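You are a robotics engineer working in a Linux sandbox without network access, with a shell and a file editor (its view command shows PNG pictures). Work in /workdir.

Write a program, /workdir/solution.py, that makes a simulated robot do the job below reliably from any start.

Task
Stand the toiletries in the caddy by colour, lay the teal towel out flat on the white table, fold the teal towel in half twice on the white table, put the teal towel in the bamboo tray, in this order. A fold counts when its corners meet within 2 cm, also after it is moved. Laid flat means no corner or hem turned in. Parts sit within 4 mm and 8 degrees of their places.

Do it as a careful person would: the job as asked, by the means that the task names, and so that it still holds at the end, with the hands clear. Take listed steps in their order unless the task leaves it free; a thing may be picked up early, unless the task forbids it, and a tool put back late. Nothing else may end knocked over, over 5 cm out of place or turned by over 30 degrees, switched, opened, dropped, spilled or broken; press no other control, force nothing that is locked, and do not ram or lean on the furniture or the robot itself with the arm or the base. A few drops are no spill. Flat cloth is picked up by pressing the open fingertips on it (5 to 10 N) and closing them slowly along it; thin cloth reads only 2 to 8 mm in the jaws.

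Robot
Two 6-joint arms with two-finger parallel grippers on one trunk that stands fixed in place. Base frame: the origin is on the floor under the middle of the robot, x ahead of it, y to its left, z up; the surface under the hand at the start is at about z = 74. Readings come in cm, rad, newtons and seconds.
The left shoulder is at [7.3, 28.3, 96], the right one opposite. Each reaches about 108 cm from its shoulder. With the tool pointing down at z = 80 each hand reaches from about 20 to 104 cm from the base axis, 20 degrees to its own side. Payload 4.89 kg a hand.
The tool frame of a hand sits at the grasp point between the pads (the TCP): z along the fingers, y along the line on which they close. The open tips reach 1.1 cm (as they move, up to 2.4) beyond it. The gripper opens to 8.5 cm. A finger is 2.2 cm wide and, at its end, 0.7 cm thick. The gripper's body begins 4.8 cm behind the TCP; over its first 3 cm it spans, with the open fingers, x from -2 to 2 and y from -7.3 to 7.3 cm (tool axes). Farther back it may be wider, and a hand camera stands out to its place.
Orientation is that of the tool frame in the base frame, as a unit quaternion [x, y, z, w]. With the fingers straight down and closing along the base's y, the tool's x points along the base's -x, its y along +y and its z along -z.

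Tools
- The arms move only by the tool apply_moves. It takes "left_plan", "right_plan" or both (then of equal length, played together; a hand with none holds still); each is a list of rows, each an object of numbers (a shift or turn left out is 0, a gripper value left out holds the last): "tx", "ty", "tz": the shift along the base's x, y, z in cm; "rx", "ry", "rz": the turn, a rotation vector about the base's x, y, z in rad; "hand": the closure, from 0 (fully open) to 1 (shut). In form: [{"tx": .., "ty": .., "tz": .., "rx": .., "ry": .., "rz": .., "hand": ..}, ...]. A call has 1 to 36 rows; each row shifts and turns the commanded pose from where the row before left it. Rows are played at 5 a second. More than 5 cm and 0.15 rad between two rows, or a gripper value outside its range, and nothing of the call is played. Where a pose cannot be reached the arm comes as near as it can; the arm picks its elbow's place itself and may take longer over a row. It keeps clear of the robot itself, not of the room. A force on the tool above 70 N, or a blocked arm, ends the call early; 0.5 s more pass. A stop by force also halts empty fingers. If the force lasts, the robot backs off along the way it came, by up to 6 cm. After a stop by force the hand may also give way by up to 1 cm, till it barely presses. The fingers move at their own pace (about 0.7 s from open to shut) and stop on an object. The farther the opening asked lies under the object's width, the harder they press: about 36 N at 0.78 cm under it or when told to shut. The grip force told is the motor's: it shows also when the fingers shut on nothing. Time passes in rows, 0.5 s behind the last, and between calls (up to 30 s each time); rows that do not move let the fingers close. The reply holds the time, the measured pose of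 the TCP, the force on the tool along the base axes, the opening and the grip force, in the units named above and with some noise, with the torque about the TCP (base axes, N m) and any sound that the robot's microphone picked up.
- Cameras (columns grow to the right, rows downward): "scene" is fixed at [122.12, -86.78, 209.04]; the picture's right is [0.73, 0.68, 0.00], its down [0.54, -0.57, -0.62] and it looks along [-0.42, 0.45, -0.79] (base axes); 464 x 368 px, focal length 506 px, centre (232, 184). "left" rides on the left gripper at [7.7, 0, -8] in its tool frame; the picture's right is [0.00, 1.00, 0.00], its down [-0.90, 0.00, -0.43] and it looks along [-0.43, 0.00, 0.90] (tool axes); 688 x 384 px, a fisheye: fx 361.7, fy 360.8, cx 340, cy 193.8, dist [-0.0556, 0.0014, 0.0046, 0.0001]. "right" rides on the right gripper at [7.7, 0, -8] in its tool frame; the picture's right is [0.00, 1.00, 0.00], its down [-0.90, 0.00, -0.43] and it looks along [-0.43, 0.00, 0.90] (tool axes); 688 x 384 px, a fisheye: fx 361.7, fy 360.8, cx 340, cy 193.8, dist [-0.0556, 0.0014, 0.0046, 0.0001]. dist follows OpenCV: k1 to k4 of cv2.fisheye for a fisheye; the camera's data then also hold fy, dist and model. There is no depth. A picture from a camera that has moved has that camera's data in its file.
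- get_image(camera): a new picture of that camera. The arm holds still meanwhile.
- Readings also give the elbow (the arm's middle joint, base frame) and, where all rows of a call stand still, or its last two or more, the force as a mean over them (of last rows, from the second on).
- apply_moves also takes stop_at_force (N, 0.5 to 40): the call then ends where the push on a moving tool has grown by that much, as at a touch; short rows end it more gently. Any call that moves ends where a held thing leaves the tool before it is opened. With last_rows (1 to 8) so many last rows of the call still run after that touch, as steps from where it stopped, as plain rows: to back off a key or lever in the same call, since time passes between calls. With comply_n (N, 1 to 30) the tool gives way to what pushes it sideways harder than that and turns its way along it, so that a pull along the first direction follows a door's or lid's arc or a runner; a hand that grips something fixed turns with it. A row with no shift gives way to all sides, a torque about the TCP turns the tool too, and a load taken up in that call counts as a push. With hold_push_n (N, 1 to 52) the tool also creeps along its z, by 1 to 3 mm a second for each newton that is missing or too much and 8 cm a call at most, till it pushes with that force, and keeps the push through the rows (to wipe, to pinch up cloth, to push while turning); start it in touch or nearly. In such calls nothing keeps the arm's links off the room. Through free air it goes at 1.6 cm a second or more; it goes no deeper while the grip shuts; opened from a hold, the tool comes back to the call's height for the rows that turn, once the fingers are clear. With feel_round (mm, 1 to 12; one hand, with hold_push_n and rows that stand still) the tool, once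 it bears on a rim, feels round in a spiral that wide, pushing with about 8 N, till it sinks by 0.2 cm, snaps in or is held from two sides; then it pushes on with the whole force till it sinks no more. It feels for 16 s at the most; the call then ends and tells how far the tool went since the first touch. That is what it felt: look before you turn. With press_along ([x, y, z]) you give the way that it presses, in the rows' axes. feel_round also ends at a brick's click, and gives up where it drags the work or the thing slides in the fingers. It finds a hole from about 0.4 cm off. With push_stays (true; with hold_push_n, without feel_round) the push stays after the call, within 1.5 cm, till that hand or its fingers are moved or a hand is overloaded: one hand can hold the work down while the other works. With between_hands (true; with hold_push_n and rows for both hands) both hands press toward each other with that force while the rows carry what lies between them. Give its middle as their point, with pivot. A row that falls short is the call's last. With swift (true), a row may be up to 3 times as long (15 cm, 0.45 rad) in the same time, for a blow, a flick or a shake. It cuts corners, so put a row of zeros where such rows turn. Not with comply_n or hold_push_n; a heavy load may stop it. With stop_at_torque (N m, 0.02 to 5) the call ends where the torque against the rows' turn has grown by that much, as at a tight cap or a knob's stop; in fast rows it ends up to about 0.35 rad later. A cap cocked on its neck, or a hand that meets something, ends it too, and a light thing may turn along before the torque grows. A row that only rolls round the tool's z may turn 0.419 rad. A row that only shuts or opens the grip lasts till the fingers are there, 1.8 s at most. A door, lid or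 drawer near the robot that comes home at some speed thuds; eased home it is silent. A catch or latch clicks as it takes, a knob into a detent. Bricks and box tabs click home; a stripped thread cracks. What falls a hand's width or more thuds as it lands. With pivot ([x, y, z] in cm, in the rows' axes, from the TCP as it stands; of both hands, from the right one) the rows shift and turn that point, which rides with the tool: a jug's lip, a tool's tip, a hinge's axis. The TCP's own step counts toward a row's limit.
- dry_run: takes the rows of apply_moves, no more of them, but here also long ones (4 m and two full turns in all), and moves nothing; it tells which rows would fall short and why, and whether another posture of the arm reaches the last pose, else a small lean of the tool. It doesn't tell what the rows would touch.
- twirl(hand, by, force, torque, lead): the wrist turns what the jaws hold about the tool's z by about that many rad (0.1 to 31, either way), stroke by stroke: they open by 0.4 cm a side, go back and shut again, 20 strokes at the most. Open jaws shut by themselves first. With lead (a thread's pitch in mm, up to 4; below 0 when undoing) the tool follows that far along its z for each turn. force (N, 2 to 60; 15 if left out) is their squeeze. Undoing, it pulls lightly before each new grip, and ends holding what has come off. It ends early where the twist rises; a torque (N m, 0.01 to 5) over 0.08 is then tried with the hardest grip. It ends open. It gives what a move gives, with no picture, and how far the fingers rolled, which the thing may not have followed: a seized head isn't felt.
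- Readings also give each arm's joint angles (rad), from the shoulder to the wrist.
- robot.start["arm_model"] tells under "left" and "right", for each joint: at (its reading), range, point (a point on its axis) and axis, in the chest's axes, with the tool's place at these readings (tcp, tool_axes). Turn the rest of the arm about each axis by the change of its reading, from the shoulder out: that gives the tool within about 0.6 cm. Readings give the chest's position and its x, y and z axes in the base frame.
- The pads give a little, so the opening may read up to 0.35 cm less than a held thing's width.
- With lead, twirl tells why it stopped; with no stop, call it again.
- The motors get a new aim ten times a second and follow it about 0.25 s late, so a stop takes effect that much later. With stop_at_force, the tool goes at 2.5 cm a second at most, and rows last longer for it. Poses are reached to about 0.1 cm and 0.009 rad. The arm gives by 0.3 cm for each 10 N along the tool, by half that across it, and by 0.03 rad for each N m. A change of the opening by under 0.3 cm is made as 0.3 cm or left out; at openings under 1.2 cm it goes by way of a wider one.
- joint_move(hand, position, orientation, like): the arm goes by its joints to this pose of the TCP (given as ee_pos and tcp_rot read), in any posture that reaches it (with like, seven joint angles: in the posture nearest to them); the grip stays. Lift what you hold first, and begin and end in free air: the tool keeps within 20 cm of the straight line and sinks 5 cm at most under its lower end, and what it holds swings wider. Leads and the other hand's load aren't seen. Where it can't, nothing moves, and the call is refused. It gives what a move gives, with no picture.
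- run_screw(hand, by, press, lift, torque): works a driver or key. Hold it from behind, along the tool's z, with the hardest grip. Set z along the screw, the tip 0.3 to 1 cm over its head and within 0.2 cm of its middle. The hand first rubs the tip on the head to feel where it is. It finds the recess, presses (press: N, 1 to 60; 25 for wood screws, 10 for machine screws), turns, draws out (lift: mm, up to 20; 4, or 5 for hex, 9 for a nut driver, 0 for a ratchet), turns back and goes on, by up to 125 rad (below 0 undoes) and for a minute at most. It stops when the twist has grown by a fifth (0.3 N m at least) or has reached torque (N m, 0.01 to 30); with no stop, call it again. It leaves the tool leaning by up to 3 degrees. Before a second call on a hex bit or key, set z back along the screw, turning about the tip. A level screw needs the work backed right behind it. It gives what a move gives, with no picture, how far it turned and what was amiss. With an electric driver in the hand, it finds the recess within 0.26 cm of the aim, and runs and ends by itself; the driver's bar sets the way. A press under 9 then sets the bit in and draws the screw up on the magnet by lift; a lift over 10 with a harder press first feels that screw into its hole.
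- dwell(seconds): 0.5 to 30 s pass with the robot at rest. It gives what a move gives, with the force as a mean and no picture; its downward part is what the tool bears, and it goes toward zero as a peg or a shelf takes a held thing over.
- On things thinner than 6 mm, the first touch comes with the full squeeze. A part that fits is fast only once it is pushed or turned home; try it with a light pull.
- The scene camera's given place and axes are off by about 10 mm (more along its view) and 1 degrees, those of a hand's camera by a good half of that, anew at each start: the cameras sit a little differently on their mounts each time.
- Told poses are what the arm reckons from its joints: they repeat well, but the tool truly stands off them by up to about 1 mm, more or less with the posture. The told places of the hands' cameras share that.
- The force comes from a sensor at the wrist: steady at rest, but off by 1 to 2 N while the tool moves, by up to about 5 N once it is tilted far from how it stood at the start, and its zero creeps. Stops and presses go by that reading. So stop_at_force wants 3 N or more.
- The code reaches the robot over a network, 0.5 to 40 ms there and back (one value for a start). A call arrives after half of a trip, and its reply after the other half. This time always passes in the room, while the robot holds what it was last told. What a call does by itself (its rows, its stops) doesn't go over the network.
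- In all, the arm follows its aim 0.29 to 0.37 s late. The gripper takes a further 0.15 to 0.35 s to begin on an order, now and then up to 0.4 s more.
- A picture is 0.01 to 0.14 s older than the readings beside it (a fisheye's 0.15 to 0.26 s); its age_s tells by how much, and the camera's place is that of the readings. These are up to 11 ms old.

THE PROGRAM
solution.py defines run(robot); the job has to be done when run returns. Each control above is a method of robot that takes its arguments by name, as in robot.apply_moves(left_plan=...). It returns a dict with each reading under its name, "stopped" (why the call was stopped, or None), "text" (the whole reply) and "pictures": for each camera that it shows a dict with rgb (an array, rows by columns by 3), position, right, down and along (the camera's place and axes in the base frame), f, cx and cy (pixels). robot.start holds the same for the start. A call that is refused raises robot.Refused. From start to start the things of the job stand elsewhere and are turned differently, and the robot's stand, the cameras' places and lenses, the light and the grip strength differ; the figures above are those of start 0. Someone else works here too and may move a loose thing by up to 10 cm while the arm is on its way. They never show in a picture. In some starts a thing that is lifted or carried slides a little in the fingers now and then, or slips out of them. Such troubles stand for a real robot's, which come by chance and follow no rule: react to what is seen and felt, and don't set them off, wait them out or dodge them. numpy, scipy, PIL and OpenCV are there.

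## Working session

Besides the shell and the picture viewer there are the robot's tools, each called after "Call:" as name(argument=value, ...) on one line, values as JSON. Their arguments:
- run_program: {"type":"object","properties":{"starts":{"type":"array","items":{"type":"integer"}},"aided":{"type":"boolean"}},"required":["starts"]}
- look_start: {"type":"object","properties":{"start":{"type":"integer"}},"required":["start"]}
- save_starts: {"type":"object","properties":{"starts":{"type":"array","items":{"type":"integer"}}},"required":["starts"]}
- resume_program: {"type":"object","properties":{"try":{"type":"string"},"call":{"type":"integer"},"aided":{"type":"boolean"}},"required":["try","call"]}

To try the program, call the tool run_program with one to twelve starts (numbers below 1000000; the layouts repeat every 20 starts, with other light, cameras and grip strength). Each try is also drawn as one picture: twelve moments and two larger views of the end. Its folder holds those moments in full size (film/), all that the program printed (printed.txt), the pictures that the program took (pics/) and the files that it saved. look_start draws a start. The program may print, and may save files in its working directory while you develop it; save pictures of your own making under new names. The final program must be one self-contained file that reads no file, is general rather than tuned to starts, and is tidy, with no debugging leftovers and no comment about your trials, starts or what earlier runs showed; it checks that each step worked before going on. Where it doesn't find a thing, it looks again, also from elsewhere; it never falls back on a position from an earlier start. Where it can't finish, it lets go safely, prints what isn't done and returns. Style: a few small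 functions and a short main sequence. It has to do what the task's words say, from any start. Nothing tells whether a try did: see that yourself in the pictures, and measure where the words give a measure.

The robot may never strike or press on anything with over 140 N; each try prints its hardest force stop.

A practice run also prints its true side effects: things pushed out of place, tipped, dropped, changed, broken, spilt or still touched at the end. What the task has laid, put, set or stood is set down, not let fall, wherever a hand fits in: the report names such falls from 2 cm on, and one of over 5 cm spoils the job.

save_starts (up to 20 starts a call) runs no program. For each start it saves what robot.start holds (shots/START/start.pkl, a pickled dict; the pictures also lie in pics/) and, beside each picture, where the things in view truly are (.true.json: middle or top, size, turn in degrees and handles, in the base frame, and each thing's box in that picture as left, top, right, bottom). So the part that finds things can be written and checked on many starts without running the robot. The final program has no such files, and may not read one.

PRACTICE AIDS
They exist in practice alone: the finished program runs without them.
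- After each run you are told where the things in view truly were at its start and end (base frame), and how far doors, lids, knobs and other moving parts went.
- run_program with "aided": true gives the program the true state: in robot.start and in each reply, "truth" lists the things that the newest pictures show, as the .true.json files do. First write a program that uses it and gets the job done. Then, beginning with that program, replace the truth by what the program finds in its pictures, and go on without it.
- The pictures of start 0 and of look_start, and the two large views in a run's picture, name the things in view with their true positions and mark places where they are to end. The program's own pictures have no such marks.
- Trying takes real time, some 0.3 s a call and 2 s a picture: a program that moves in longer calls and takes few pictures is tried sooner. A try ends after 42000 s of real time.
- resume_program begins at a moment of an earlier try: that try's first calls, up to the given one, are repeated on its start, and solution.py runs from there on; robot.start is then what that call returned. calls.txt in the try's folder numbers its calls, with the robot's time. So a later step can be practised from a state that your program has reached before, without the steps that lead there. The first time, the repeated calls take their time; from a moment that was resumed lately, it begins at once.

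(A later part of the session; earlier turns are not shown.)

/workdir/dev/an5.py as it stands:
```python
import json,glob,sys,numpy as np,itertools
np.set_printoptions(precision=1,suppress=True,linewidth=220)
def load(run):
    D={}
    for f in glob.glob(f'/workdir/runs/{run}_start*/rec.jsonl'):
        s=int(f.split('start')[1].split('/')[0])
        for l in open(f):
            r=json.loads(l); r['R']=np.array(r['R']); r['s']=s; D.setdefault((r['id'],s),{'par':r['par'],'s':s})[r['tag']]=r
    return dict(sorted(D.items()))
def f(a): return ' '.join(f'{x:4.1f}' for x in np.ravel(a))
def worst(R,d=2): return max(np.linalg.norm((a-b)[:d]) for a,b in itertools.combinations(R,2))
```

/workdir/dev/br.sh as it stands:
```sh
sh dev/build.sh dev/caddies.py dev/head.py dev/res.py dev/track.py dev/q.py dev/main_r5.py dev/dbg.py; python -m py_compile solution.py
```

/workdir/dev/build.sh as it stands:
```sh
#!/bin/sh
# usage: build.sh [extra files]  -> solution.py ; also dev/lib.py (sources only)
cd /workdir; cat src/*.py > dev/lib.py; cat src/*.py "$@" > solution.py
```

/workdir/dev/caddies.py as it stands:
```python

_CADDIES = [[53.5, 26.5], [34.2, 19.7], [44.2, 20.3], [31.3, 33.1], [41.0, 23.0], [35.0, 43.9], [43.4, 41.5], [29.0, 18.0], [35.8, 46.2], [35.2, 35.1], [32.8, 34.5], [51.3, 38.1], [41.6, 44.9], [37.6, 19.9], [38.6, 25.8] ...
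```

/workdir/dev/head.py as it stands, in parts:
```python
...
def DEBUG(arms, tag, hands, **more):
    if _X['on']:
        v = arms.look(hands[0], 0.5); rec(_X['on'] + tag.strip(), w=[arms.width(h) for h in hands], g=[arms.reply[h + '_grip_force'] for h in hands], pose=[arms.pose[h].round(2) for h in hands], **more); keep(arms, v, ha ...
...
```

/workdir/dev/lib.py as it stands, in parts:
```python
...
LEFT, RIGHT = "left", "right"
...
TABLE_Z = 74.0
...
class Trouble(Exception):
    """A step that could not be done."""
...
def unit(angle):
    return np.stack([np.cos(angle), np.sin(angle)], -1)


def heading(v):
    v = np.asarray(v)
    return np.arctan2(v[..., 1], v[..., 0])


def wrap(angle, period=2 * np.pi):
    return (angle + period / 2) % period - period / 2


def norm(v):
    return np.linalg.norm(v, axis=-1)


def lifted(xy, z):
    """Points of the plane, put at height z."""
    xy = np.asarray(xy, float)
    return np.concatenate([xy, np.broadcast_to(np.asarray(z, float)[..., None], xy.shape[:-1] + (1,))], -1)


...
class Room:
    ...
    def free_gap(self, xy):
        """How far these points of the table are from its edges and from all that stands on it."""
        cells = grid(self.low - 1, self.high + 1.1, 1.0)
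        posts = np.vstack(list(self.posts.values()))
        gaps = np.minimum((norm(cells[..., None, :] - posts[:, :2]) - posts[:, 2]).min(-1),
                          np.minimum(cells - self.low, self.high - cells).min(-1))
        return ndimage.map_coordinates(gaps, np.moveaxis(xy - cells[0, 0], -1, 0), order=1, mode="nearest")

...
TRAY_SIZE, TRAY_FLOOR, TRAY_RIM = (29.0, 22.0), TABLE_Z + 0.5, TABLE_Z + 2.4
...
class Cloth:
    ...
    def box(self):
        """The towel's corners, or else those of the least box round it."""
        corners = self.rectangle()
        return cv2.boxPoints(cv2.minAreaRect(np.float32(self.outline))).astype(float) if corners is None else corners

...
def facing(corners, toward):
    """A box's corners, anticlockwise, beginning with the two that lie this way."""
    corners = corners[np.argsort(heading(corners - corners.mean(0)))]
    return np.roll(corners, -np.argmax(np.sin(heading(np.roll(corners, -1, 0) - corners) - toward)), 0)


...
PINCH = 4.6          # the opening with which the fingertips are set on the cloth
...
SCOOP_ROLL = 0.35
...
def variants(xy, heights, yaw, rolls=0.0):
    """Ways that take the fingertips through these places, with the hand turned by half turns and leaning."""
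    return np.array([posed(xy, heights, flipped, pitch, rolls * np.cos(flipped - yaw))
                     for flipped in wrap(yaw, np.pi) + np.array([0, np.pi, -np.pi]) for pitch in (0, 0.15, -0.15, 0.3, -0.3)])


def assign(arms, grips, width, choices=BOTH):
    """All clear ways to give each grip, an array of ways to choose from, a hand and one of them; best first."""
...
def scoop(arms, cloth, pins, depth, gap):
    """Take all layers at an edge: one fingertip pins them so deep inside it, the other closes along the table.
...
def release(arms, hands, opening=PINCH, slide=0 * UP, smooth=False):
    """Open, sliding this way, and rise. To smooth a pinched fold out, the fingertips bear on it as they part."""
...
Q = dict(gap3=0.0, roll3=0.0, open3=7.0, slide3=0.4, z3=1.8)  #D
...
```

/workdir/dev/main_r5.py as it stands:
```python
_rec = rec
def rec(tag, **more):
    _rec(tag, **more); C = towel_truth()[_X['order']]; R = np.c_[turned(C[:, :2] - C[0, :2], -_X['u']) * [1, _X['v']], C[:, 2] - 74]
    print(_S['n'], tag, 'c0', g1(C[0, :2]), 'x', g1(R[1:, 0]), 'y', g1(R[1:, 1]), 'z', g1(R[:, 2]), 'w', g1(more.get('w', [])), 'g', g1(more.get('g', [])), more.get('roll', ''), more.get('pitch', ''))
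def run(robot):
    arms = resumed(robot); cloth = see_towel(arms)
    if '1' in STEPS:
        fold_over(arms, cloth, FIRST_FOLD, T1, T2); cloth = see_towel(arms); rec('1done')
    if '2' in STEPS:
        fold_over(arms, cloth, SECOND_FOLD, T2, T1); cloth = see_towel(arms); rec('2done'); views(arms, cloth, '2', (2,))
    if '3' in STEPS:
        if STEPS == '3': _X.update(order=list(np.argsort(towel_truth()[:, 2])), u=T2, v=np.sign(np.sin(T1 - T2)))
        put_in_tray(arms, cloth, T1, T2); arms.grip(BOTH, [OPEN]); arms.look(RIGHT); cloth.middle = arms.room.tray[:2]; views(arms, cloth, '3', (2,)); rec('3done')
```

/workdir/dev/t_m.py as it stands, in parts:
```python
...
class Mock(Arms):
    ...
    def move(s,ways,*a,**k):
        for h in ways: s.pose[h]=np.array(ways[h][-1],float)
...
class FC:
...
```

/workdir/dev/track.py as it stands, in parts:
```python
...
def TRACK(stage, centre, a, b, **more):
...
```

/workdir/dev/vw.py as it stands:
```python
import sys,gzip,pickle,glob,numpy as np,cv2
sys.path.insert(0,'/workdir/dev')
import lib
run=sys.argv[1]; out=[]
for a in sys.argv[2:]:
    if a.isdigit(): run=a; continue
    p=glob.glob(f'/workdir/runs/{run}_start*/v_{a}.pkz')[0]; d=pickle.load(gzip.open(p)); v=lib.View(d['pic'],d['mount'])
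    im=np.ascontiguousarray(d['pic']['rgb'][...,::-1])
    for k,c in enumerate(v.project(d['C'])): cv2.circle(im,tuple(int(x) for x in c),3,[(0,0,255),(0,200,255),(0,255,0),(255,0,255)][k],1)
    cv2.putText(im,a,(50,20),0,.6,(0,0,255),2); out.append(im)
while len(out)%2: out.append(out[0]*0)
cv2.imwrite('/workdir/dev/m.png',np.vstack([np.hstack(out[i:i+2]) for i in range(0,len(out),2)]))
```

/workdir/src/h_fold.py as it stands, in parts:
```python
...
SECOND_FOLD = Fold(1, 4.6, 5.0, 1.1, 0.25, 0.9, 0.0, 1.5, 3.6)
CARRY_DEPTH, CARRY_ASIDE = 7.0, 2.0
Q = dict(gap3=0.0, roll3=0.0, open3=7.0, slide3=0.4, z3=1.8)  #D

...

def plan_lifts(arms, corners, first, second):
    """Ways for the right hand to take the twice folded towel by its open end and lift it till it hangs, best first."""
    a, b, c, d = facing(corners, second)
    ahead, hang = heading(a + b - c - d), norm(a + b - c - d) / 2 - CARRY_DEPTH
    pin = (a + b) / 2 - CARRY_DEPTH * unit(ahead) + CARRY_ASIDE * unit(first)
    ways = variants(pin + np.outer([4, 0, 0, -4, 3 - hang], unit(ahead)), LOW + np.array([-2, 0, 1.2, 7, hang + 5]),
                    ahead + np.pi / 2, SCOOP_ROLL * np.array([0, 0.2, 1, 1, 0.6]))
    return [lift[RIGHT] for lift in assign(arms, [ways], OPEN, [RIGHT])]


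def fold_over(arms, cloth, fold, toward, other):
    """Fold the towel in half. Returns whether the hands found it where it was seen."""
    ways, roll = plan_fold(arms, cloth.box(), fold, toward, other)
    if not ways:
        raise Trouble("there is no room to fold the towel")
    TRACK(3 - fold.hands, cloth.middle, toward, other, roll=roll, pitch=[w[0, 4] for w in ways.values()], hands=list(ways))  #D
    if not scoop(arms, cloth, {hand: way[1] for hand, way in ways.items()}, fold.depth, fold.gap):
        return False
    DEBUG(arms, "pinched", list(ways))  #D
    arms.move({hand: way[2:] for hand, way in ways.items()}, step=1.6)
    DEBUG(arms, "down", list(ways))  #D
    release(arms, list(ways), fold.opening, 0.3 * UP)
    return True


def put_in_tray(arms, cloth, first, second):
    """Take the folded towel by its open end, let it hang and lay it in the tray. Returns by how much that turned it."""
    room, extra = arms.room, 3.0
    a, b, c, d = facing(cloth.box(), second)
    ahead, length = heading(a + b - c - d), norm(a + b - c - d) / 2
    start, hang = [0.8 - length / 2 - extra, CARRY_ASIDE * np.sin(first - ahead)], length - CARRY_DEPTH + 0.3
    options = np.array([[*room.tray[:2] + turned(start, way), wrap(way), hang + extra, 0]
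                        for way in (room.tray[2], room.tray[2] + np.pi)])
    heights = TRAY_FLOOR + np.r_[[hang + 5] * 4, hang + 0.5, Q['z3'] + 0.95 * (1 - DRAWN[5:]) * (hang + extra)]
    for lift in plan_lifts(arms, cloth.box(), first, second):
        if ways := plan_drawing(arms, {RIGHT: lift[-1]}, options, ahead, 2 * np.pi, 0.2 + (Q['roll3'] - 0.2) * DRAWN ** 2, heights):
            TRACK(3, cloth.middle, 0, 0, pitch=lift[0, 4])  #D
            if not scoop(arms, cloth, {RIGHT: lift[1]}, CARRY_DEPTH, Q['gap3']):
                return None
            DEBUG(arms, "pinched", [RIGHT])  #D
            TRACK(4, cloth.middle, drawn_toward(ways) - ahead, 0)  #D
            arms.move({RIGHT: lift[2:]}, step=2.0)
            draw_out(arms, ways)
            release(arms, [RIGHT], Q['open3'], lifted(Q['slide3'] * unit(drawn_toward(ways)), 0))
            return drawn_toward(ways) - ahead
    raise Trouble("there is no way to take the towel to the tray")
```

```bash
cd /workdir; tail -2 runs/035_start38/calls.txt; sed -i 's/put_in_tray(arms, cloth, T1, T2)/put_in_tray(arms, cloth, T1, T2 + CLOSED * np.pi)/' dev/main_r5.py; cat > dev/q.py <<'E'
T1, T2, STEPS, CLOSED = np.pi, -1.57, '3', 1
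CARRY_DEPTH, CARRY_ASIDE = 5.5, 0.0
E
sh dev/br.sh
```

```text
365 608.4 s dwell
366 608.4 s get_image
```

Call:
resume_program(try="035_start38", call=366, aided=true)

```text
start 38: the program ran to its end; ended at 659 s after 37 calls; force stops 0; side effects: none; picture: runs/036_start38/film.png
truly, at the start (base frame, cm): caddy middle [45.3, 37.3, 75.8], turned 89.0 degrees; shampoo miniature middle [63.8, 43.8, 79.0], turned -124.0 degrees; shower gel miniature middle [62.3, 27.2, 78.6], turned 53.0 degrees; lotion miniature middle [68.7, 8.4, 78.4], turned -4.0 degrees; after-sun miniature middle [41.3, 17.1, 78.2], turned 111.0 degrees; wrapped soap middle [74.8, 24.5, 77.3], turned -31.0 degrees; teal towel middle [49.2, -9.2, 76.1], its own corners [[43.7, 0.8, 74.5], [41.0, -10.1, 74.5], [40.0, -21.0, 74.6], [45.9, -1.0, 79.2]], 28% lying open; white table top [65.0, -5.0, 74.0], turned -90.0 degrees; bamboo tray top [50.0, -42.5, 74.5], turned -90.0 degrees; round vase middle [90.0, 40.0, 81.6], turned -90.0 degrees
truly, at the end (base frame, cm): caddy middle [45.3, 37.3, 75.8], turned 89.0 degrees; shampoo miniature middle [45.1, 27.3, 79.8], turned -124.0 degrees; shower gel miniature middle [45.2, 32.3, 79.4], turned 54.0 degrees; lotion miniature middle [45.3, 37.3, 79.2], turned -4.0 degrees; after-sun miniature middle [45.4, 42.3, 79.0], turned 111.0 degrees; wrapped soap middle [45.5, 47.4, 78.1], turned -91.0 degrees; teal towel middle [49.3, -43.0, 75.8], its own corners [[58.4, -50.5, 75.2], [59.2, -48.0, 74.8], [58.5, -50.0, 77.0], [59.4, -49.7, 75.6]], 25% lying open; white table top [65.0, -5.0, 74.0], turned -90.0 degrees; bamboo tray top [50.0, -42.5, 74.5], turned -90.0 degrees; bamboo tray middle [50.0, -42.5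, 75.2], turned -90.0 degrees
8 3before c0 45.6 -23.5 x 0.6 0.2 -0.2 y 0.2 0.5 -0.8 z 0.3 0.9 1.4 2.6 w  g   0.0
18 3pinched c0 45.6 -23.1 x 0.6 0.2 -0.3 y 0.2 0.5 -0.8 z 0.3 0.9 1.4 2.6 w 1.6 g 17.6  
23 3up c0 62.1 -47.9 x 1.5 1.9 2.9 y 2.3 2.3 2.6 z 3.0 4.9 6.0 7.5 w 1.3 g 21.2  
26 3down c0 59.2 -47.9 x -0.8 0.1 -0.7 y 2.6 1.8 2.1 z 0.8 1.2 1.6 3.0 w 1.3 g 21.5  
37 3done c0 59.2 -48.0 x -0.8 0.2 -0.7 y 2.5 1.7 2.0 z 0.8 1.2 1.6 3.0 w  g
```

```bash
cd /workdir; cat > dev/q.py <<'E'
T1, T2, STEPS, CLOSED = np.pi, -1.57, '3', 0
CARRY_DEPTH, CARRY_ASIDE = 7.0, 1.0
E
sh dev/br.sh
```

```text
(no output)
```

Call:
resume_program(try="035_start38", call=366, aided=true)

```text
start 38: the program ran to its end; ended at 661 s after 37 calls; force stops 0; side effects: none; picture: runs/037_start38/film.png
truly, at the start (base frame, cm): caddy middle [45.3, 37.3, 75.8], turned 89.0 degrees; shampoo miniature middle [63.8, 43.8, 79.0], turned -124.0 degrees; shower gel miniature middle [62.3, 27.2, 78.6], turned 53.0 degrees; lotion miniature middle [68.7, 8.4, 78.4], turned -4.0 degrees; after-sun miniature middle [41.3, 17.1, 78.2], turned 111.0 degrees; wrapped soap middle [74.8, 24.5, 77.3], turned -31.0 degrees; teal towel middle [49.2, -9.2, 76.1], its own corners [[43.7, 0.8, 74.5], [41.0, -10.1, 74.5], [40.0, -21.0, 74.6], [45.9, -1.0, 79.2]], 28% lying open; white table top [65.0, -5.0, 74.0], turned -90.0 degrees; bamboo tray top [50.0, -42.5, 74.5], turned -90.0 degrees; round vase middle [90.0, 40.0, 81.6], turned -90.0 degrees
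truly, at the end (base frame, cm): caddy middle [45.3, 37.3, 75.8], turned 89.0 degrees; shampoo miniature middle [45.1, 27.3, 79.8], turned -124.0 degrees; shower gel miniature middle [45.2, 32.3, 79.4], turned 54.0 degrees; lotion miniature middle [45.3, 37.3, 79.2], turned -4.0 degrees; after-sun miniature middle [45.4, 42.3, 79.0], turned 111.0 degrees; wrapped soap middle [45.5, 47.4, 78.1], turned -91.0 degrees; teal towel middle [49.6, -43.2, 75.7], its own corners [[60.1, -49.3, 74.9], [58.4, -49.4, 74.8], [59.6, -48.9, 76.6], [59.7, -49.9, 75.6]], 26% lying open; white table top [65.0, -5.0, 74.0], turned -90.0 degrees; bamboo tray top [50.0, -42.5, 74.5], turned -90.0 degrees; bamboo tray middle [50.0, -42.5, 75.2], turned -90.0 degrees
8 3before c0 45.6 -23.5 x 0.6 0.2 -0.2 y 0.2 0.5 -0.8 z 0.3 0.9 1.4 2.6 w  g   0.0
18 3pinched c0 48.0 -21.0 x 0.2 0.4 -1.4 y 0.6 1.7 1.8 z 1.0 1.5 2.1 6.2 w 1.7 g 19.8  
23 3up c0 40.6 -47.9 x 0.3 0.4 -2.6 y 0.3 0.6 1.6 z 19.1 19.7 20.3 24.6 w 1.5 g 15.4  
26 3down c0 57.8 -47.8 x 0.3 0.1 -3.2 y -0.5 0.5 1.5 z 2.1 3.5 4.4 7.6 w 1.4 g 14.6  
37 3done c0 58.4 -49.4 x 1.7 1.3 1.2 y -0.1 0.5 -0.5 z 0.8 0.9 1.6 2.6 w  g
```

```bash
cd /workdir; python dev/vw.py 036 _3pinched _3up _3down _3view2 037 _3pinched _3up _3down _3view2
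```

```text
(no output)
```

View /workdir/dev/m.png

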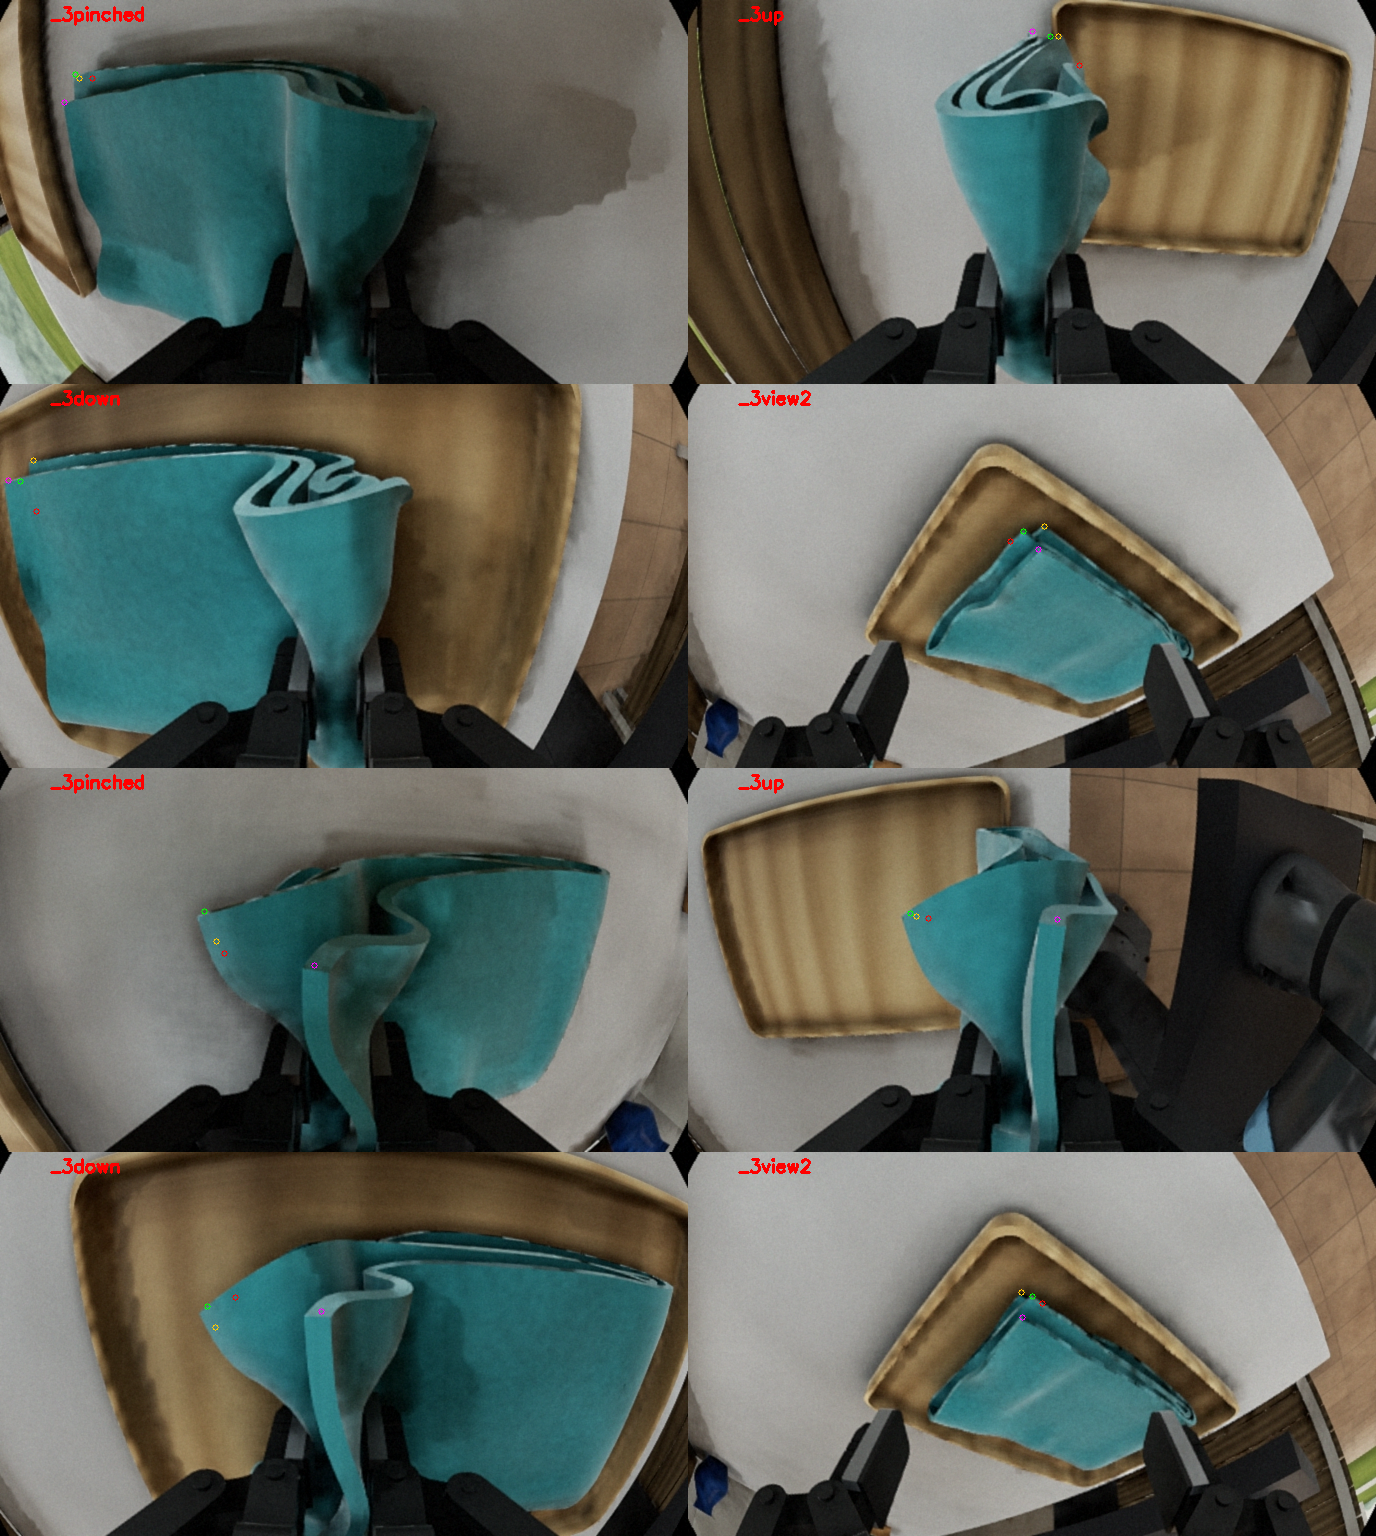

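```bash
cd /workdir; cat > dev/q.py <<'E'
T1, T2, STEPS, CLOSED = np.pi, -1.57, '3', 0
CARRY_DEPTH, CARRY_ASIDE = 7.0, 1.0
Q.update(z3=3.0, roll3=-0.35, slide3=0.3)
E
sh dev/br.sh
```

```text
(no output)
```

Call:
resume_program(try="035_start38", call=366, aided=true)

```text
start 38: the program ran to its end; ended at 661 s after 37 calls; force stops 0; side effects: none; picture: runs/038_start38/film.png
truly, at the start (base frame, cm): caddy middle [45.3, 37.3, 75.8], turned 89.0 degrees; shampoo miniature middle [63.8, 43.8, 79.0], turned -124.0 degrees; shower gel miniature middle [62.3, 27.2, 78.6], turned 53.0 degrees; lotion miniature middle [68.7, 8.4, 78.4], turned -4.0 degrees; after-sun miniature middle [41.3, 17.1, 78.2], turned 111.0 degrees; wrapped soap middle [74.8, 24.5, 77.3], turned -31.0 degrees; teal towel middle [49.2, -9.2, 76.1], its own corners [[43.7, 0.8, 74.5], [41.0, -10.1, 74.5], [40.0, -21.0, 74.6], [45.9, -1.0, 79.2]], 28% lying open; white table top [65.0, -5.0, 74.0], turned -90.0 degrees; bamboo tray top [50.0, -42.5, 74.5], turned -90.0 degrees; round vase middle [90.0, 40.0, 81.6], turned -90.0 degrees
truly, at the end (base frame, cm): caddy middle [45.3, 37.3, 75.8], turned 89.0 degrees; shampoo miniature middle [45.1, 27.3, 79.8], turned -124.0 degrees; shower gel miniature middle [45.2, 32.3, 79.4], turned 54.0 degrees; lotion miniature middle [45.3, 37.3, 79.2], turned -4.0 degrees; after-sun miniature middle [45.4, 42.3, 79.0], turned 111.0 degrees; wrapped soap middle [45.5, 47.4, 78.1], turned -91.0 degrees; teal towel middle [49.2, -42.5, 76.0], its own corners [[61.7, -47.9, 74.8], [41.8, -32.6, 74.8], [60.6, -48.6, 76.2], [61.1, -49.2, 75.1]], 29% lying open; white table top [65.0, -5.0, 74.0], turned -90.0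 degrees; bamboo tray top [50.0, -42.5, 74.5], turned -90.0 degrees; bamboo tray middle [50.0, -42.5, 75.2], turned -90.0 degrees
8 3before c0 45.6 -23.5 x 0.6 0.2 -0.2 y 0.2 0.5 -0.8 z 0.3 0.9 1.4 2.6 w  g   0.0
18 3pinched c0 47.7 -20.7 x 0.9 1.3 -1.0 y -0.3 0.7 1.2 z 1.5 1.9 2.4 6.5 w 1.6 g 16.6  
23 3up c0 42.9 -34.9 x -1.8 -1.4 -4.9 y 12.7 13.2 14.3 z 3.3 20.5 21.1 24.7 w 1.2 g 19.7  
26 3down c0 42.0 -32.6 x 14.9 15.2 10.5 y 14.8 15.0 16.4 z 0.8 6.3 7.1 8.3 w 1.2 g 19.1  
37 3done c0 41.8 -32.6 x 20.1 19.5 19.0 y 15.0 16.3 15.7 z 0.8 0.8 1.1 2.2 w  g
```

```bash
cd /workdir; sed -n 76,119p dev/main_x7.py | cut -c1-250; python - <<'E'
import sys; sys.path.insert(0,'/workdir/dev')
from an5 import *
D=load('015')
def g(a): return ' '.join(f'{x:.1f}' for x in np.ravel(a))
L=[]
for (i,s),d in D.items():
    Q=d['par']['Q3']
    if '3done' in d:
        b=d['2done']['R']; e=d['3done']['R']
        L.append((Q['path'],Q['R'],Q['d'],Q['gap'],Q['release'],d['par']['kind'],i,'w',g(d['3pinched']['w']) if '3pinched' in d else '','dx',g((e-b)[1:,0]),'dy',g((e-b)[1:,1])))
for l in sorted(L): print(*l)
E
```

```text
def carry(arms, cloth, closed, across, Q):
    room = arms.room; deep = Q['d']; opening = deep + 1.0
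    tray = find_tray(room, [arms.inspect(RIGHT, lifted(room.tray[:2], TABLE_Z), 40)]); room.tray = room.tray if tray is None else tray
    c = box(cloth); k = max(range(4), key=lambda k: unit(heading(c[k - 1] + c[k] - c[k - 2] - c[k - 3])) @ closed)
    front, back = (c[k - 1] + c[k]) / 2, (c[k - 2] + c[k - 3]) / 2; h0 = heading(front - back)
    rel = turned(cloth.outline - front, -h0); near = (np.abs(rel[:, 1]) < 1.5) & (rel[:, 0] > -4)
    if near.any(): front = front + rel[near, 0].max() * unit(h0)
    length = norm(front - back); inset = deep - 0.4; arm = 0.7 * length - inset; h2 = run_in(room, across); half = TRAY_SIZE[across] / 2; A = lifted(front - deep * unit(h0), 75.7); found = []
    for style in (Q['path'], 'hang' if Q['path'] == 'drag' else 'drag'):
      for R in [r for r in (0.8, 0.6, 0.35) if r <= Q['R']]:
        for sense, turn in itertools.product((1, -1), (0, 1, -1)):
            yaw = h0 + sense * np.pi / 2 + 2 * np.pi * turn; poses = scoop_way(A, yaw, sense, TABLE_Z, opening, 0, R)[0]
            if min(arms.clearance({RIGHT: np.array([raised(poses[0], 8), poses[0]])}, opening, ASIDE), arms.clearance({RIGHT: poses[[-2, -1]]}, 1.5, ASIDE)) < 0.3: continue
            if style == 'drag':
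                t0 = front - 0.7 * length * unit(h0); t1 = room.tray[:2] - (half + 3 + 0.7 * length) * unit(h2)
                h1 = h0 + wrap(heading(t1 - t0) - h0) * (norm(t1 - t0) > 3); h3 = h1 + wrap(h2 - h1); goal = room.tray[:2] + (length / 2 - inset - 0.5) * unit(h3)
                z = 77.5; pts = [[*(t0 + arm * unit(a)), z, a] for a in np.linspace(h0, h1, 9)] + [[*(t1 + arm * unit(a)), z, a] for a in np.linspace(h1, h3, 9)]
                pts = np.array(pts + [[*(t1 + (arm + 1) * unit(h3)), 80, h3], [*(goal - 4 * unit(h3)), 80, h3], [*goal, 77.2, h3]])
                way = posed(pts[:, :2], pts[:, 2], pts[:, 3] - h0 + yaw, 0, sense * R); gap = min(arms.clearance({RIGHT: way}, 2, ASIDE), 2)
                if gap > 0.3: found.append((gap - 0.01 * abs(yaw), style, R, sense, yaw, way, h3))
            else:
                hang = length - deep + 0.5; z = LOW + hang + 4.5; extra = Q['extra']
                options = np.array([[*(room.tray[:2] + (length / 2 - inset - hang - extra) * unit(h)), wrap(h), extra, 0] for h in (h2, h2 + np.pi)])
                ways = plan_drawing(arms, {RIGHT: poses[-1]}, options, h0, 2 * np.pi, R / 0.65, hang, (z, z, 77.2))
                if ways: w = ways[RIGHT]; found.append((-abs(w[-1, 3] - yaw) - 0.01 * abs(yaw), style, R, sense, yaw, np.vstack([w[:4], raised(w[3], -3), w[4:] - np.outer([1.8, 0.75, 0], posed([0, 0], 1))]), h0 + w[-1, 3] - yaw))
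        if found: break
      if found: break
    if not found: return None
    _, style, R, sense, yaw, way, h3 = max(found, key=lambda f: f[0]); log('   carryplan', style, R, way[[0, -1]].round(1).tolist()); _X['u'] = h0 + np.pi
    if 'teal towel' in _S['T']: rec('3before', style=style, roll=R, turn=h3 - h0)
    first = scoop_pose(A, yaw, opening, sense * 0.03)
    arms.travel({RIGHT: at_height(first, HOVER), LEFT: ASIDE[LEFT]}, floor=HOVER + 3, width=opening)
    if cloth.drift(table_view(arms, RIGHT), first[:2])[1] > 70: return False
    arms.move({RIGHT: [at_height(first, 79)]}); arms.move({RIGHT: [raised(first, -0.8)]}, step=0.3, stop_at_force=5)
    A[2] += arms.pose[RIGHT][2] - first[2]; log('   stack', A[2] - 74, arms.force(RIGHT)); A[2] = min(A[2], 76.3) - Q['press']
    poses, widths = scoop_way(A, yaw, sense, TABLE_Z, opening, Q['gap'], R)
    arms.move({RIGHT: [scoop_pose(A, yaw, opening, r) for r in np.linspace(sense * 0.03, poses[0, 5], 4)]}); f0 = arms.force(RIGHT)
    stroke(arms, RIGHT, poses, widths); arms.grip([RIGHT], widths[-1:]); DEBUG(arms, 'pinched', [RIGHT], f=[f0, arms.force(RIGHT)], stack=A[2] - 74)
    cut = 18 if style == 'drag' else 5
    arms.move({RIGHT: [raised(arms.pose[RIGHT], 1.2), *way[:cut]]}, step=2.0); _X['u'] = h3 + np.pi; arms.robot.dwell(seconds=1.0); DEBUG(arms, 'runin', [RIGHT])
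    arms.move({RIGHT: way[cut:]}, step=1.5)
    B = lifted(way[-1, :2] - 0.4 * unit(h3), A[2] + 0.5 + Q['press']); poses, widths = scoop_way(B, way[-1, 3], sense, TRAY_FLOOR + 0.1, opening - 0.3, Q['gap'], R)
    arms.move({RIGHT: [raised(poses[-1], 0.4 * (Q['release'] == 'plain'))]}, step=0.7); DEBUG(arms, 'in', [RIGHT], f=arms.force(RIGHT))
    if Q['release'] == 'plain': release(arms, [RIGHT], 3.4)
drag 0.35 2.2 0 plain BX 47 w 0.5 dx -0.4 -0.4 -1.6 dy 0.1 0.1 0.1
drag 0.35 3.2 0 plain BYh 3 w 1.1 dx -1.0 -1.2 -1.5 dy -0.2 -0.2 -0.1
drag 0.35 3.2 0 plain FY 60 w 0.8 dx -0.1 -0.0 1.0 dy -0.8 -1.2 -1.7
drag 0.35 3.2 0 reverse BYc 8 w 0.8 dx 2.1 1.1 0.7 dy 1.9 -2.3 -2.7
drag 0.35 3.2 1.25 reverse FX 16 w 1.2 dx -0.3 -0.5 -1.2 dy 0.4 0.1 0.5
drag 0.35 6.5 0 plain FX 20 w 1.3 dx -1.3 -0.5 -0.6 dy 2.2 2.5 1.9
drag 0.35 6.5 0 reverse BYh 10 w 1.4 dx -1.6 -2.6 -2.2 dy -1.3 -1.6 -1.5
drag 0.35 6.5 0 reverse FY 53 w 1.6 dx 0.1 4.1 2.0 dy 2.7 1.1 0.8
drag 0.35 6.5 1.25 reverse BX 26 w 1.9 dx -0.3 -0.8 -1.6 dy 0.3 0.5 0.5
drag 0.8 2.2 0 plain BYc 1 w 0.7 dx -9.5 0.6 -5.7 dy 1.0 -5.0 -0.6
drag 0.8 2.2 1.25 plain FY 32 w 1.2 dx 2.4 3.2 1.5 dy 3.9 0.6 2.0
drag 0.8 2.2 1.25 reverse FX 2 w 1.2 dx -0.4 -0.4 -0.2 dy -0.9 0.4 -0.2
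drag 0.8 3.2 1.25 plain BX 54 w 1.3 dx -0.8 -1.2 -1.9 dy -0.4 -0.4 -0.2
drag 0.8 3.2 1.25 plain BYc 36 w 1.3 dx 0.3 5.1 5.1 dy -1.6 -2.4 -1.8
drag 0.8 3.2 1.25 reverse FY 21 w 1.2 dx -0.7 2.0 0.0 dy -3.1 -1.5 -0.8
drag 0.8 4.5 0 reverse FY 49 w 1.1 dx -1.8 -3.0 -4.0 dy 3.7 0.0 0.6
drag 0.8 4.5 1.25 reverse BYh 17 w 1.4 dx 1.2 1.2 0.4 dy -2.2 -2.6 -2.0
drag 0.8 6.5 0 plain FX 37 w 1.6 dx -0.7 3.3 -0.3 dy 0.3 0.9 0.0
hang 0.35 2.2 0 reverse BYh 31 w 0.5 dx -2.4 4.5 0.8 dy -17.6 -15.1 -1.7
hang 0.35 2.2 0 reverse FX 41 w 0.7 dx 0.7 9.2 9.9 dy 4.6 3.0 6.4
hang 0.35 3.2 1.25 plain BYh 66 w 1.3 dx -0.5 0.5 -0.6 dy 3.8 2.0 -0.2
hang 0.35 4.5 0 reverse BYc 15 w 1.1 dx -1.4 -2.1 -3.5 dy 0.1 -0.7 -0.3
hang 0.35 4.5 0 reverse FX 9 w 0.9 dx 6.3 11.4 7.6 dy 5.8 3.8 4.3
hang 0.35 4.5 1.25 reverse FX 44 w 1.4 dx 1.6 7.6 4.6 dy 5.1 3.1 3.2
hang 0.35 6.5 0 plain FY 14 w 1.8 dx -0.7 8.5 2.7 dy 2.0 2.2 2.9
hang 0.35 6.5 0 plain FY 39 w 1.4 dx -0.7 4.2 0.5 dy -0.3 0.6 2.3
hang 0.35 6.5 0 reverse BYh 38 w 1.5 dx 0.5 0.3 -0.5 dy -0.2 -0.4 0.4
hang 0.35 6.5 1.25 plain FY 7 w 1.4 dx -1.2 2.0 0.4 dy 3.0 1.9 2.5
hang 0.8 2.2 1.25 plain FY 11 w 1.1 dx -0.1 1.8 1.5 dy -5.2 -2.4 -3.7
hang 0.8 2.2 1.25 reverse BYc 29 w 1.2 dx -0.7 -0.4 1.7 dy -3.2 -3.3 -3.3
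hang 0.8 2.2 1.25 reverse FY 35 w 1.2 dx -20.6 -5.6 -3.9 dy -7.0 -14.4 -4.6
hang 0.8 3.2 0 reverse FX 27 w 1.0 dx -0.2 0.2 -3.6 dy 0.1 5.8 6.6
hang 0.8 3.2 1.25 plain BX 19 w 1.1 dx -0.6 -1.0 -0.6 dy -1.0 -1.0 -0.9
hang 0.8 4.5 0 reverse BX 61 w 1.2 dx -1.9 -2.2 -3.8 dy 0.7 1.3 0.7
hang 0.8 4.5 1.25 plain FX 30 w 1.5 dx -1.7 -0.4 -1.7 dy -1.2 0.6 3.8
hang 0.8 4.5 1.25 reverse BYh 45 w 1.2 dx 0.2 -8.0 -12.5 dy 0.6 -22.6 -17.5
hang 0.8 6.5 1.25 reverse FY 46 w 1.5 dx -1.0 7.4 3.7 dy 2.7 0.6 2.2
```

```bash
cd /workdir; cp src/h_fold.py dev/h_fold_hang.py; python - <<'E'
import re
s=open('src/h_fold.py').read()
a=s.index('def plan_lifts'); b=s.index('def fold_over'); c=s.index('def put_in_tray')
s=s[:a]+'''def curves(start, angle, end, last_angle):
    """Smooth lines from a place and direction to another, as rows of x, y and direction; short and gentle ones first."""
    t, found = np.linspace(0, 1, 25)[:, None], []
    for lead, trail in itertools.product((5, 12, 22, 35), repeat=2):
        points = np.array([start, start + lead * unit(angle), end - trail * unit(last_angle), end])[:, None]
        for _ in range(2):
            points = (1 - t) * points[:-1] + t * points[1:]
        found.append(lifted((1 - t) * points[0] + t * points[1], np.unwrap(heading(points[1] - points[0]))))
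    steps = np.diff(found, axis=1)
    return np.array(found)[np.argsort((norm(steps[..., :2]) + 150 * steps[..., 2] ** 2 / norm(steps[..., :2])).sum(1))]


def plan_drag(arms, corners, ahead):
    """The way for the right hand that draws the folded towel, by its end that lies ahead, into the tray; or None.

    It begins where the open hand is set down. The towel trails the hand round to the tray's far end and over its rim.
    """
    room, (a, b, c, d) = arms.room, facing(corners, ahead)
    ahead, length, inward = heading(a + b - c - d), norm(a + b - c - d) / 2, wrap(room.tray[2], np.pi) + np.pi
    trail, rim = 0.7 * length - DRAG_DEPTH, room.tray[:2] - TRAY_SIZE[0] / 2 * unit(inward)
    onward = np.array([1, 0.5 * length + 10, 0.5 * length + 17.8])
    for curve in curves(0.15 * (a + b) + 0.35 * (c + d), ahead, rim - (3 + 0.7 * length) * unit(inward), inward):
        xy = curve[:, :2] + trail * unit(curve[:, 2])
        edges = np.array([p + side * norm(a - b) / 2 * unit(curve[:, 2] + np.pi / 2) for p in (curve[:, :2], xy) for side in (1, -1)])
        xy = np.vstack([xy[0] + (DRAG_DEPTH + 1) / 2 * unit(ahead), xy[0], xy, xy[-1] + np.outer(onward, unit(inward))])
        heights = TABLE_Z + np.r_[0.9, 0.9, [Q['z2']] * len(curve), Q['z3'], Q['z3'], Q['z4']]
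        ways = variants(xy, heights, ahead + np.pi / 2, SCOOP_ROLL * (np.arange(len(xy)) > 0))
        ways[..., 3] += np.pad(curve[:, 2] - curve[0, 2], (2, 3), "edge")
        if room.free_gap(edges).min() > 0 and np.abs(np.diff(curve[:, 2])).max() < 0.8:
            for choice in assign(arms, [ways[np.abs(ways[:, 0, 4]) < 0.2]], PINCH, [RIGHT])[:1]:
                return choice[RIGHT]
    return None


'''+s[b:c]+'''def put_in_tray(arms, cloth, ahead):
    """Draw the folded towel into the tray by its closed end, which lies ahead. Returns where that end then lies."""
    way = plan_drag(arms, cloth.box(), ahead)
    if way is None:
        raise Trouble("there is no way to take the towel to the tray")
    TRACK(3, cloth.middle, 0, 0, pitch=way[0, 4], turn=np.abs(np.diff(way[:, 3])).sum())  #D
    if not scoop(arms, cloth, {RIGHT: way[1]}, DRAG_DEPTH, Q['gap3']):
        return ahead
    DEBUG(arms, "pinched", [RIGHT])  #D
    TRACK(4, cloth.middle, way[-1, 3] - way[0, 3], 0)  #D
    arms.move({RIGHT: way[2:-3]}, step=2.0, persist=False)
    DEBUG(arms, "runin", [RIGHT])  #D
    arms.move({RIGHT: way[-3:]}, step=1.5, persist=False)
    DEBUG(arms, "down", [RIGHT])  #D
    ahead += arms.pose[RIGHT][3] - way[0, 3]
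    release(arms, [RIGHT], Q['open3'])
    return ahead
'''
s=s.replace("CARRY_DEPTH, CARRY_ASIDE = 7.0, 2.0","DRAG_DEPTH = 3.0").replace("Q = dict(gap3=0.0, roll3=0.0, open3=7.0, slide3=0.4, z3=1.8)","Q = dict(gap3=0.0, open3=3.4, z2=3.0, z3=5.5, z4=2.2)")
open('src/h_fold.py','w').write(s)
E
sed -i 's/put_in_tray(arms, cloth, T1, T2 + CLOSED \* np.pi)/put_in_tray(arms, cloth, T2 + np.pi)/' dev/main_r5.py; echo "T1, T2, STEPS = np.pi, -1.57, '3'" > dev/q.py; sh dev/br.sh; cat > dev/t_16.py <<'E'
import sys; sys.path.insert(0,'/workdir/dev')
from t_m import *
a=Mock(18)
for c,h in (([52,-13.5],1.57),([52,8],-1.57),([66,8],-1.57),([66,-13],1.57),([50,0],0),([70,0],3.14)):
    t0=time.time(); w=plan_drag(a,FC(c,np.array([21.3,14.3]),h).r,h); print(c,h,round(time.time()-t0,2),None if w is None else w[[0,1,6,10,14,18,22,26,-1],:4].round(1).tolist())
E
python dev/t_16.py
```

```text
[52, -13.5] 1.57 0.35 [[52.0, -3.9, 74.9, 3.1], [52.0, -5.9, 74.9, 3.1], [65.0, -0.8, 77.0, 2.2], [72.6, -15.0, 77.0, 1.0], [79.5, -26.0, 77.0, 0.7], [86.0, -38.5, 77.0, 0.5], [86.9, -49.9, 77.0, 0.2], [70.5, -42.5, 77.0, -1.6], [42.0, -42.5, 76.2, -1.6]]
[52, 8] -1.57 0.41 [[52.0, -1.6, 74.9, 0.0], [52.0, 0.4, 74.9, 0.0], [61.0, -6.3, 77.0, 0.5], [69.5, -16.9, 77.0, 0.6], [78.8, -29.2, 77.0, 0.6], [86.5, -40.9, 77.0, 0.6], [87.6, -50.7, 77.0, 0.3], [70.5, -42.5, 77.0, -1.6], [42.0, -42.5, 76.2, -1.6]]
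[66, 8] -1.57 0.39 [[66.0, -1.6, 74.9, 0.0], [66.0, 0.4, 74.9, 0.0], [72.2, -7.1, 77.0, 0.4], [77.9, -18.1, 77.0, 0.4], [83.7, -30.4, 77.0, 0.4], [87.5, -42.2, 77.0, 0.3], [84.9, -51.2, 77.0, -0.0], [70.5, -42.5, 77.0, -1.6], [42.0, -42.5, 76.2, -1.6]]
[66, -13] 1.57 0.47 [[66.0, -3.4, 74.9, 3.1], [66.0, -5.4, 74.9, 3.1], [79.5, -8.2, 77.0, 1.8], [81.4, -22.4, 77.0, 0.8], [85.0, -31.8, 77.0, 0.6], [87.8, -42.2, 77.0, 0.4], [84.9, -51.0, 77.0, -0.0], [70.5, -42.5, 77.0, -1.6], [42.0, -42.5, 76.2, -1.6]]
[50, 0] 0 0.28 [[59.6, 0.0, 74.9, 1.6], [57.6, 0.0, 74.9, 1.6], [72.4, -7.8, 77.0, 1.2], [82.2, -19.1, 77.0, 0.8], [87.8, -31.5, 77.0, 0.5], [88.9, -43.0, 77.0, 0.2], [82.8, -50.8, 77.0, -0.3], [70.5, -42.5, 77.0, -1.6], [42.1, -42.5, 76.2, -1.6]]
[70, 0] 3.14 0.31 [[60.4, 0.0, 74.9, -1.6], [62.4, 0.0, 74.9, -1.6], [71.8, -15.1, 77.0, 0.0], [78.2, -22.1, 77.0, 0.4], [83.4, -32.0, 77.0, 0.4], [87.4, -42.5, 77.0, 0.4], [85.4, -51.3, 77.0, 0.0], [70.5, -42.5, 77.0, -1.6], [42.1, -42.5, 76.2, -1.6]]
```

```bash
cd /workdir; ls; ls src dev; wc -l src/*.py
```

```text
__pycache__
dev
pics
runs
shots
solution.py
src
start0
dev:
an5.py
an6.py
an7.py
an8.py
base0.py
br.sh
build.sh
caddies.py
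cal.pkl
cam.py
core_tmp.py
data.py
dbg.py
fold8.py
fold9.py
h_fold_hang.py
head.py
kin.py
lib.py
m.png
m1.png
main_items.py
main_r1.py
main_r2.py
main_r3.py
main_r4.py
main_r5.py
main_x1.py
main_x2.py
main_x3.py
main_x4.py
main_x5.py
main_x6.py
main_x7.py
main_x8.py
mkres.py
mkres2.py
mont.py
near.py
o1.txt
o2.txt
pv.py
q.py
res.py
sc0.png
sc1.png
sc2.png
sc3.png
src_011
src_013
src_015
src_031
src_033
t_10.py
t_11.py
t_12.py
t_13.py
t_14.py
t_15.py
t_16.py
t_5.py
t_6.py
t_7.py
t_8.py
t_9.py
t_c.py
t_c2.py
t_cal.py
t_collect.py
t_d.py
t_e.py
t_e2.py
t_f.py
t_i.py
t_l.py
t_m.py
t_o.py
t_p.py
t_r.py
t_s.py
t_w.py
tc.py
tops.py
track.py
vw.py
x0.py

src:
a_core.py
b_move.py
c_view.py
d_find.py
e_items.py
f_towel.py
g_cloth.py
h_fold.py
  207 src/a_core.py
  173 src/b_move.py
  199 src/c_view.py
  186 src/d_find.py
  337 src/e_items.py
  119 src/f_towel.py
  253 src/g_cloth.py
  107 src/h_fold.py
 1581 total
```

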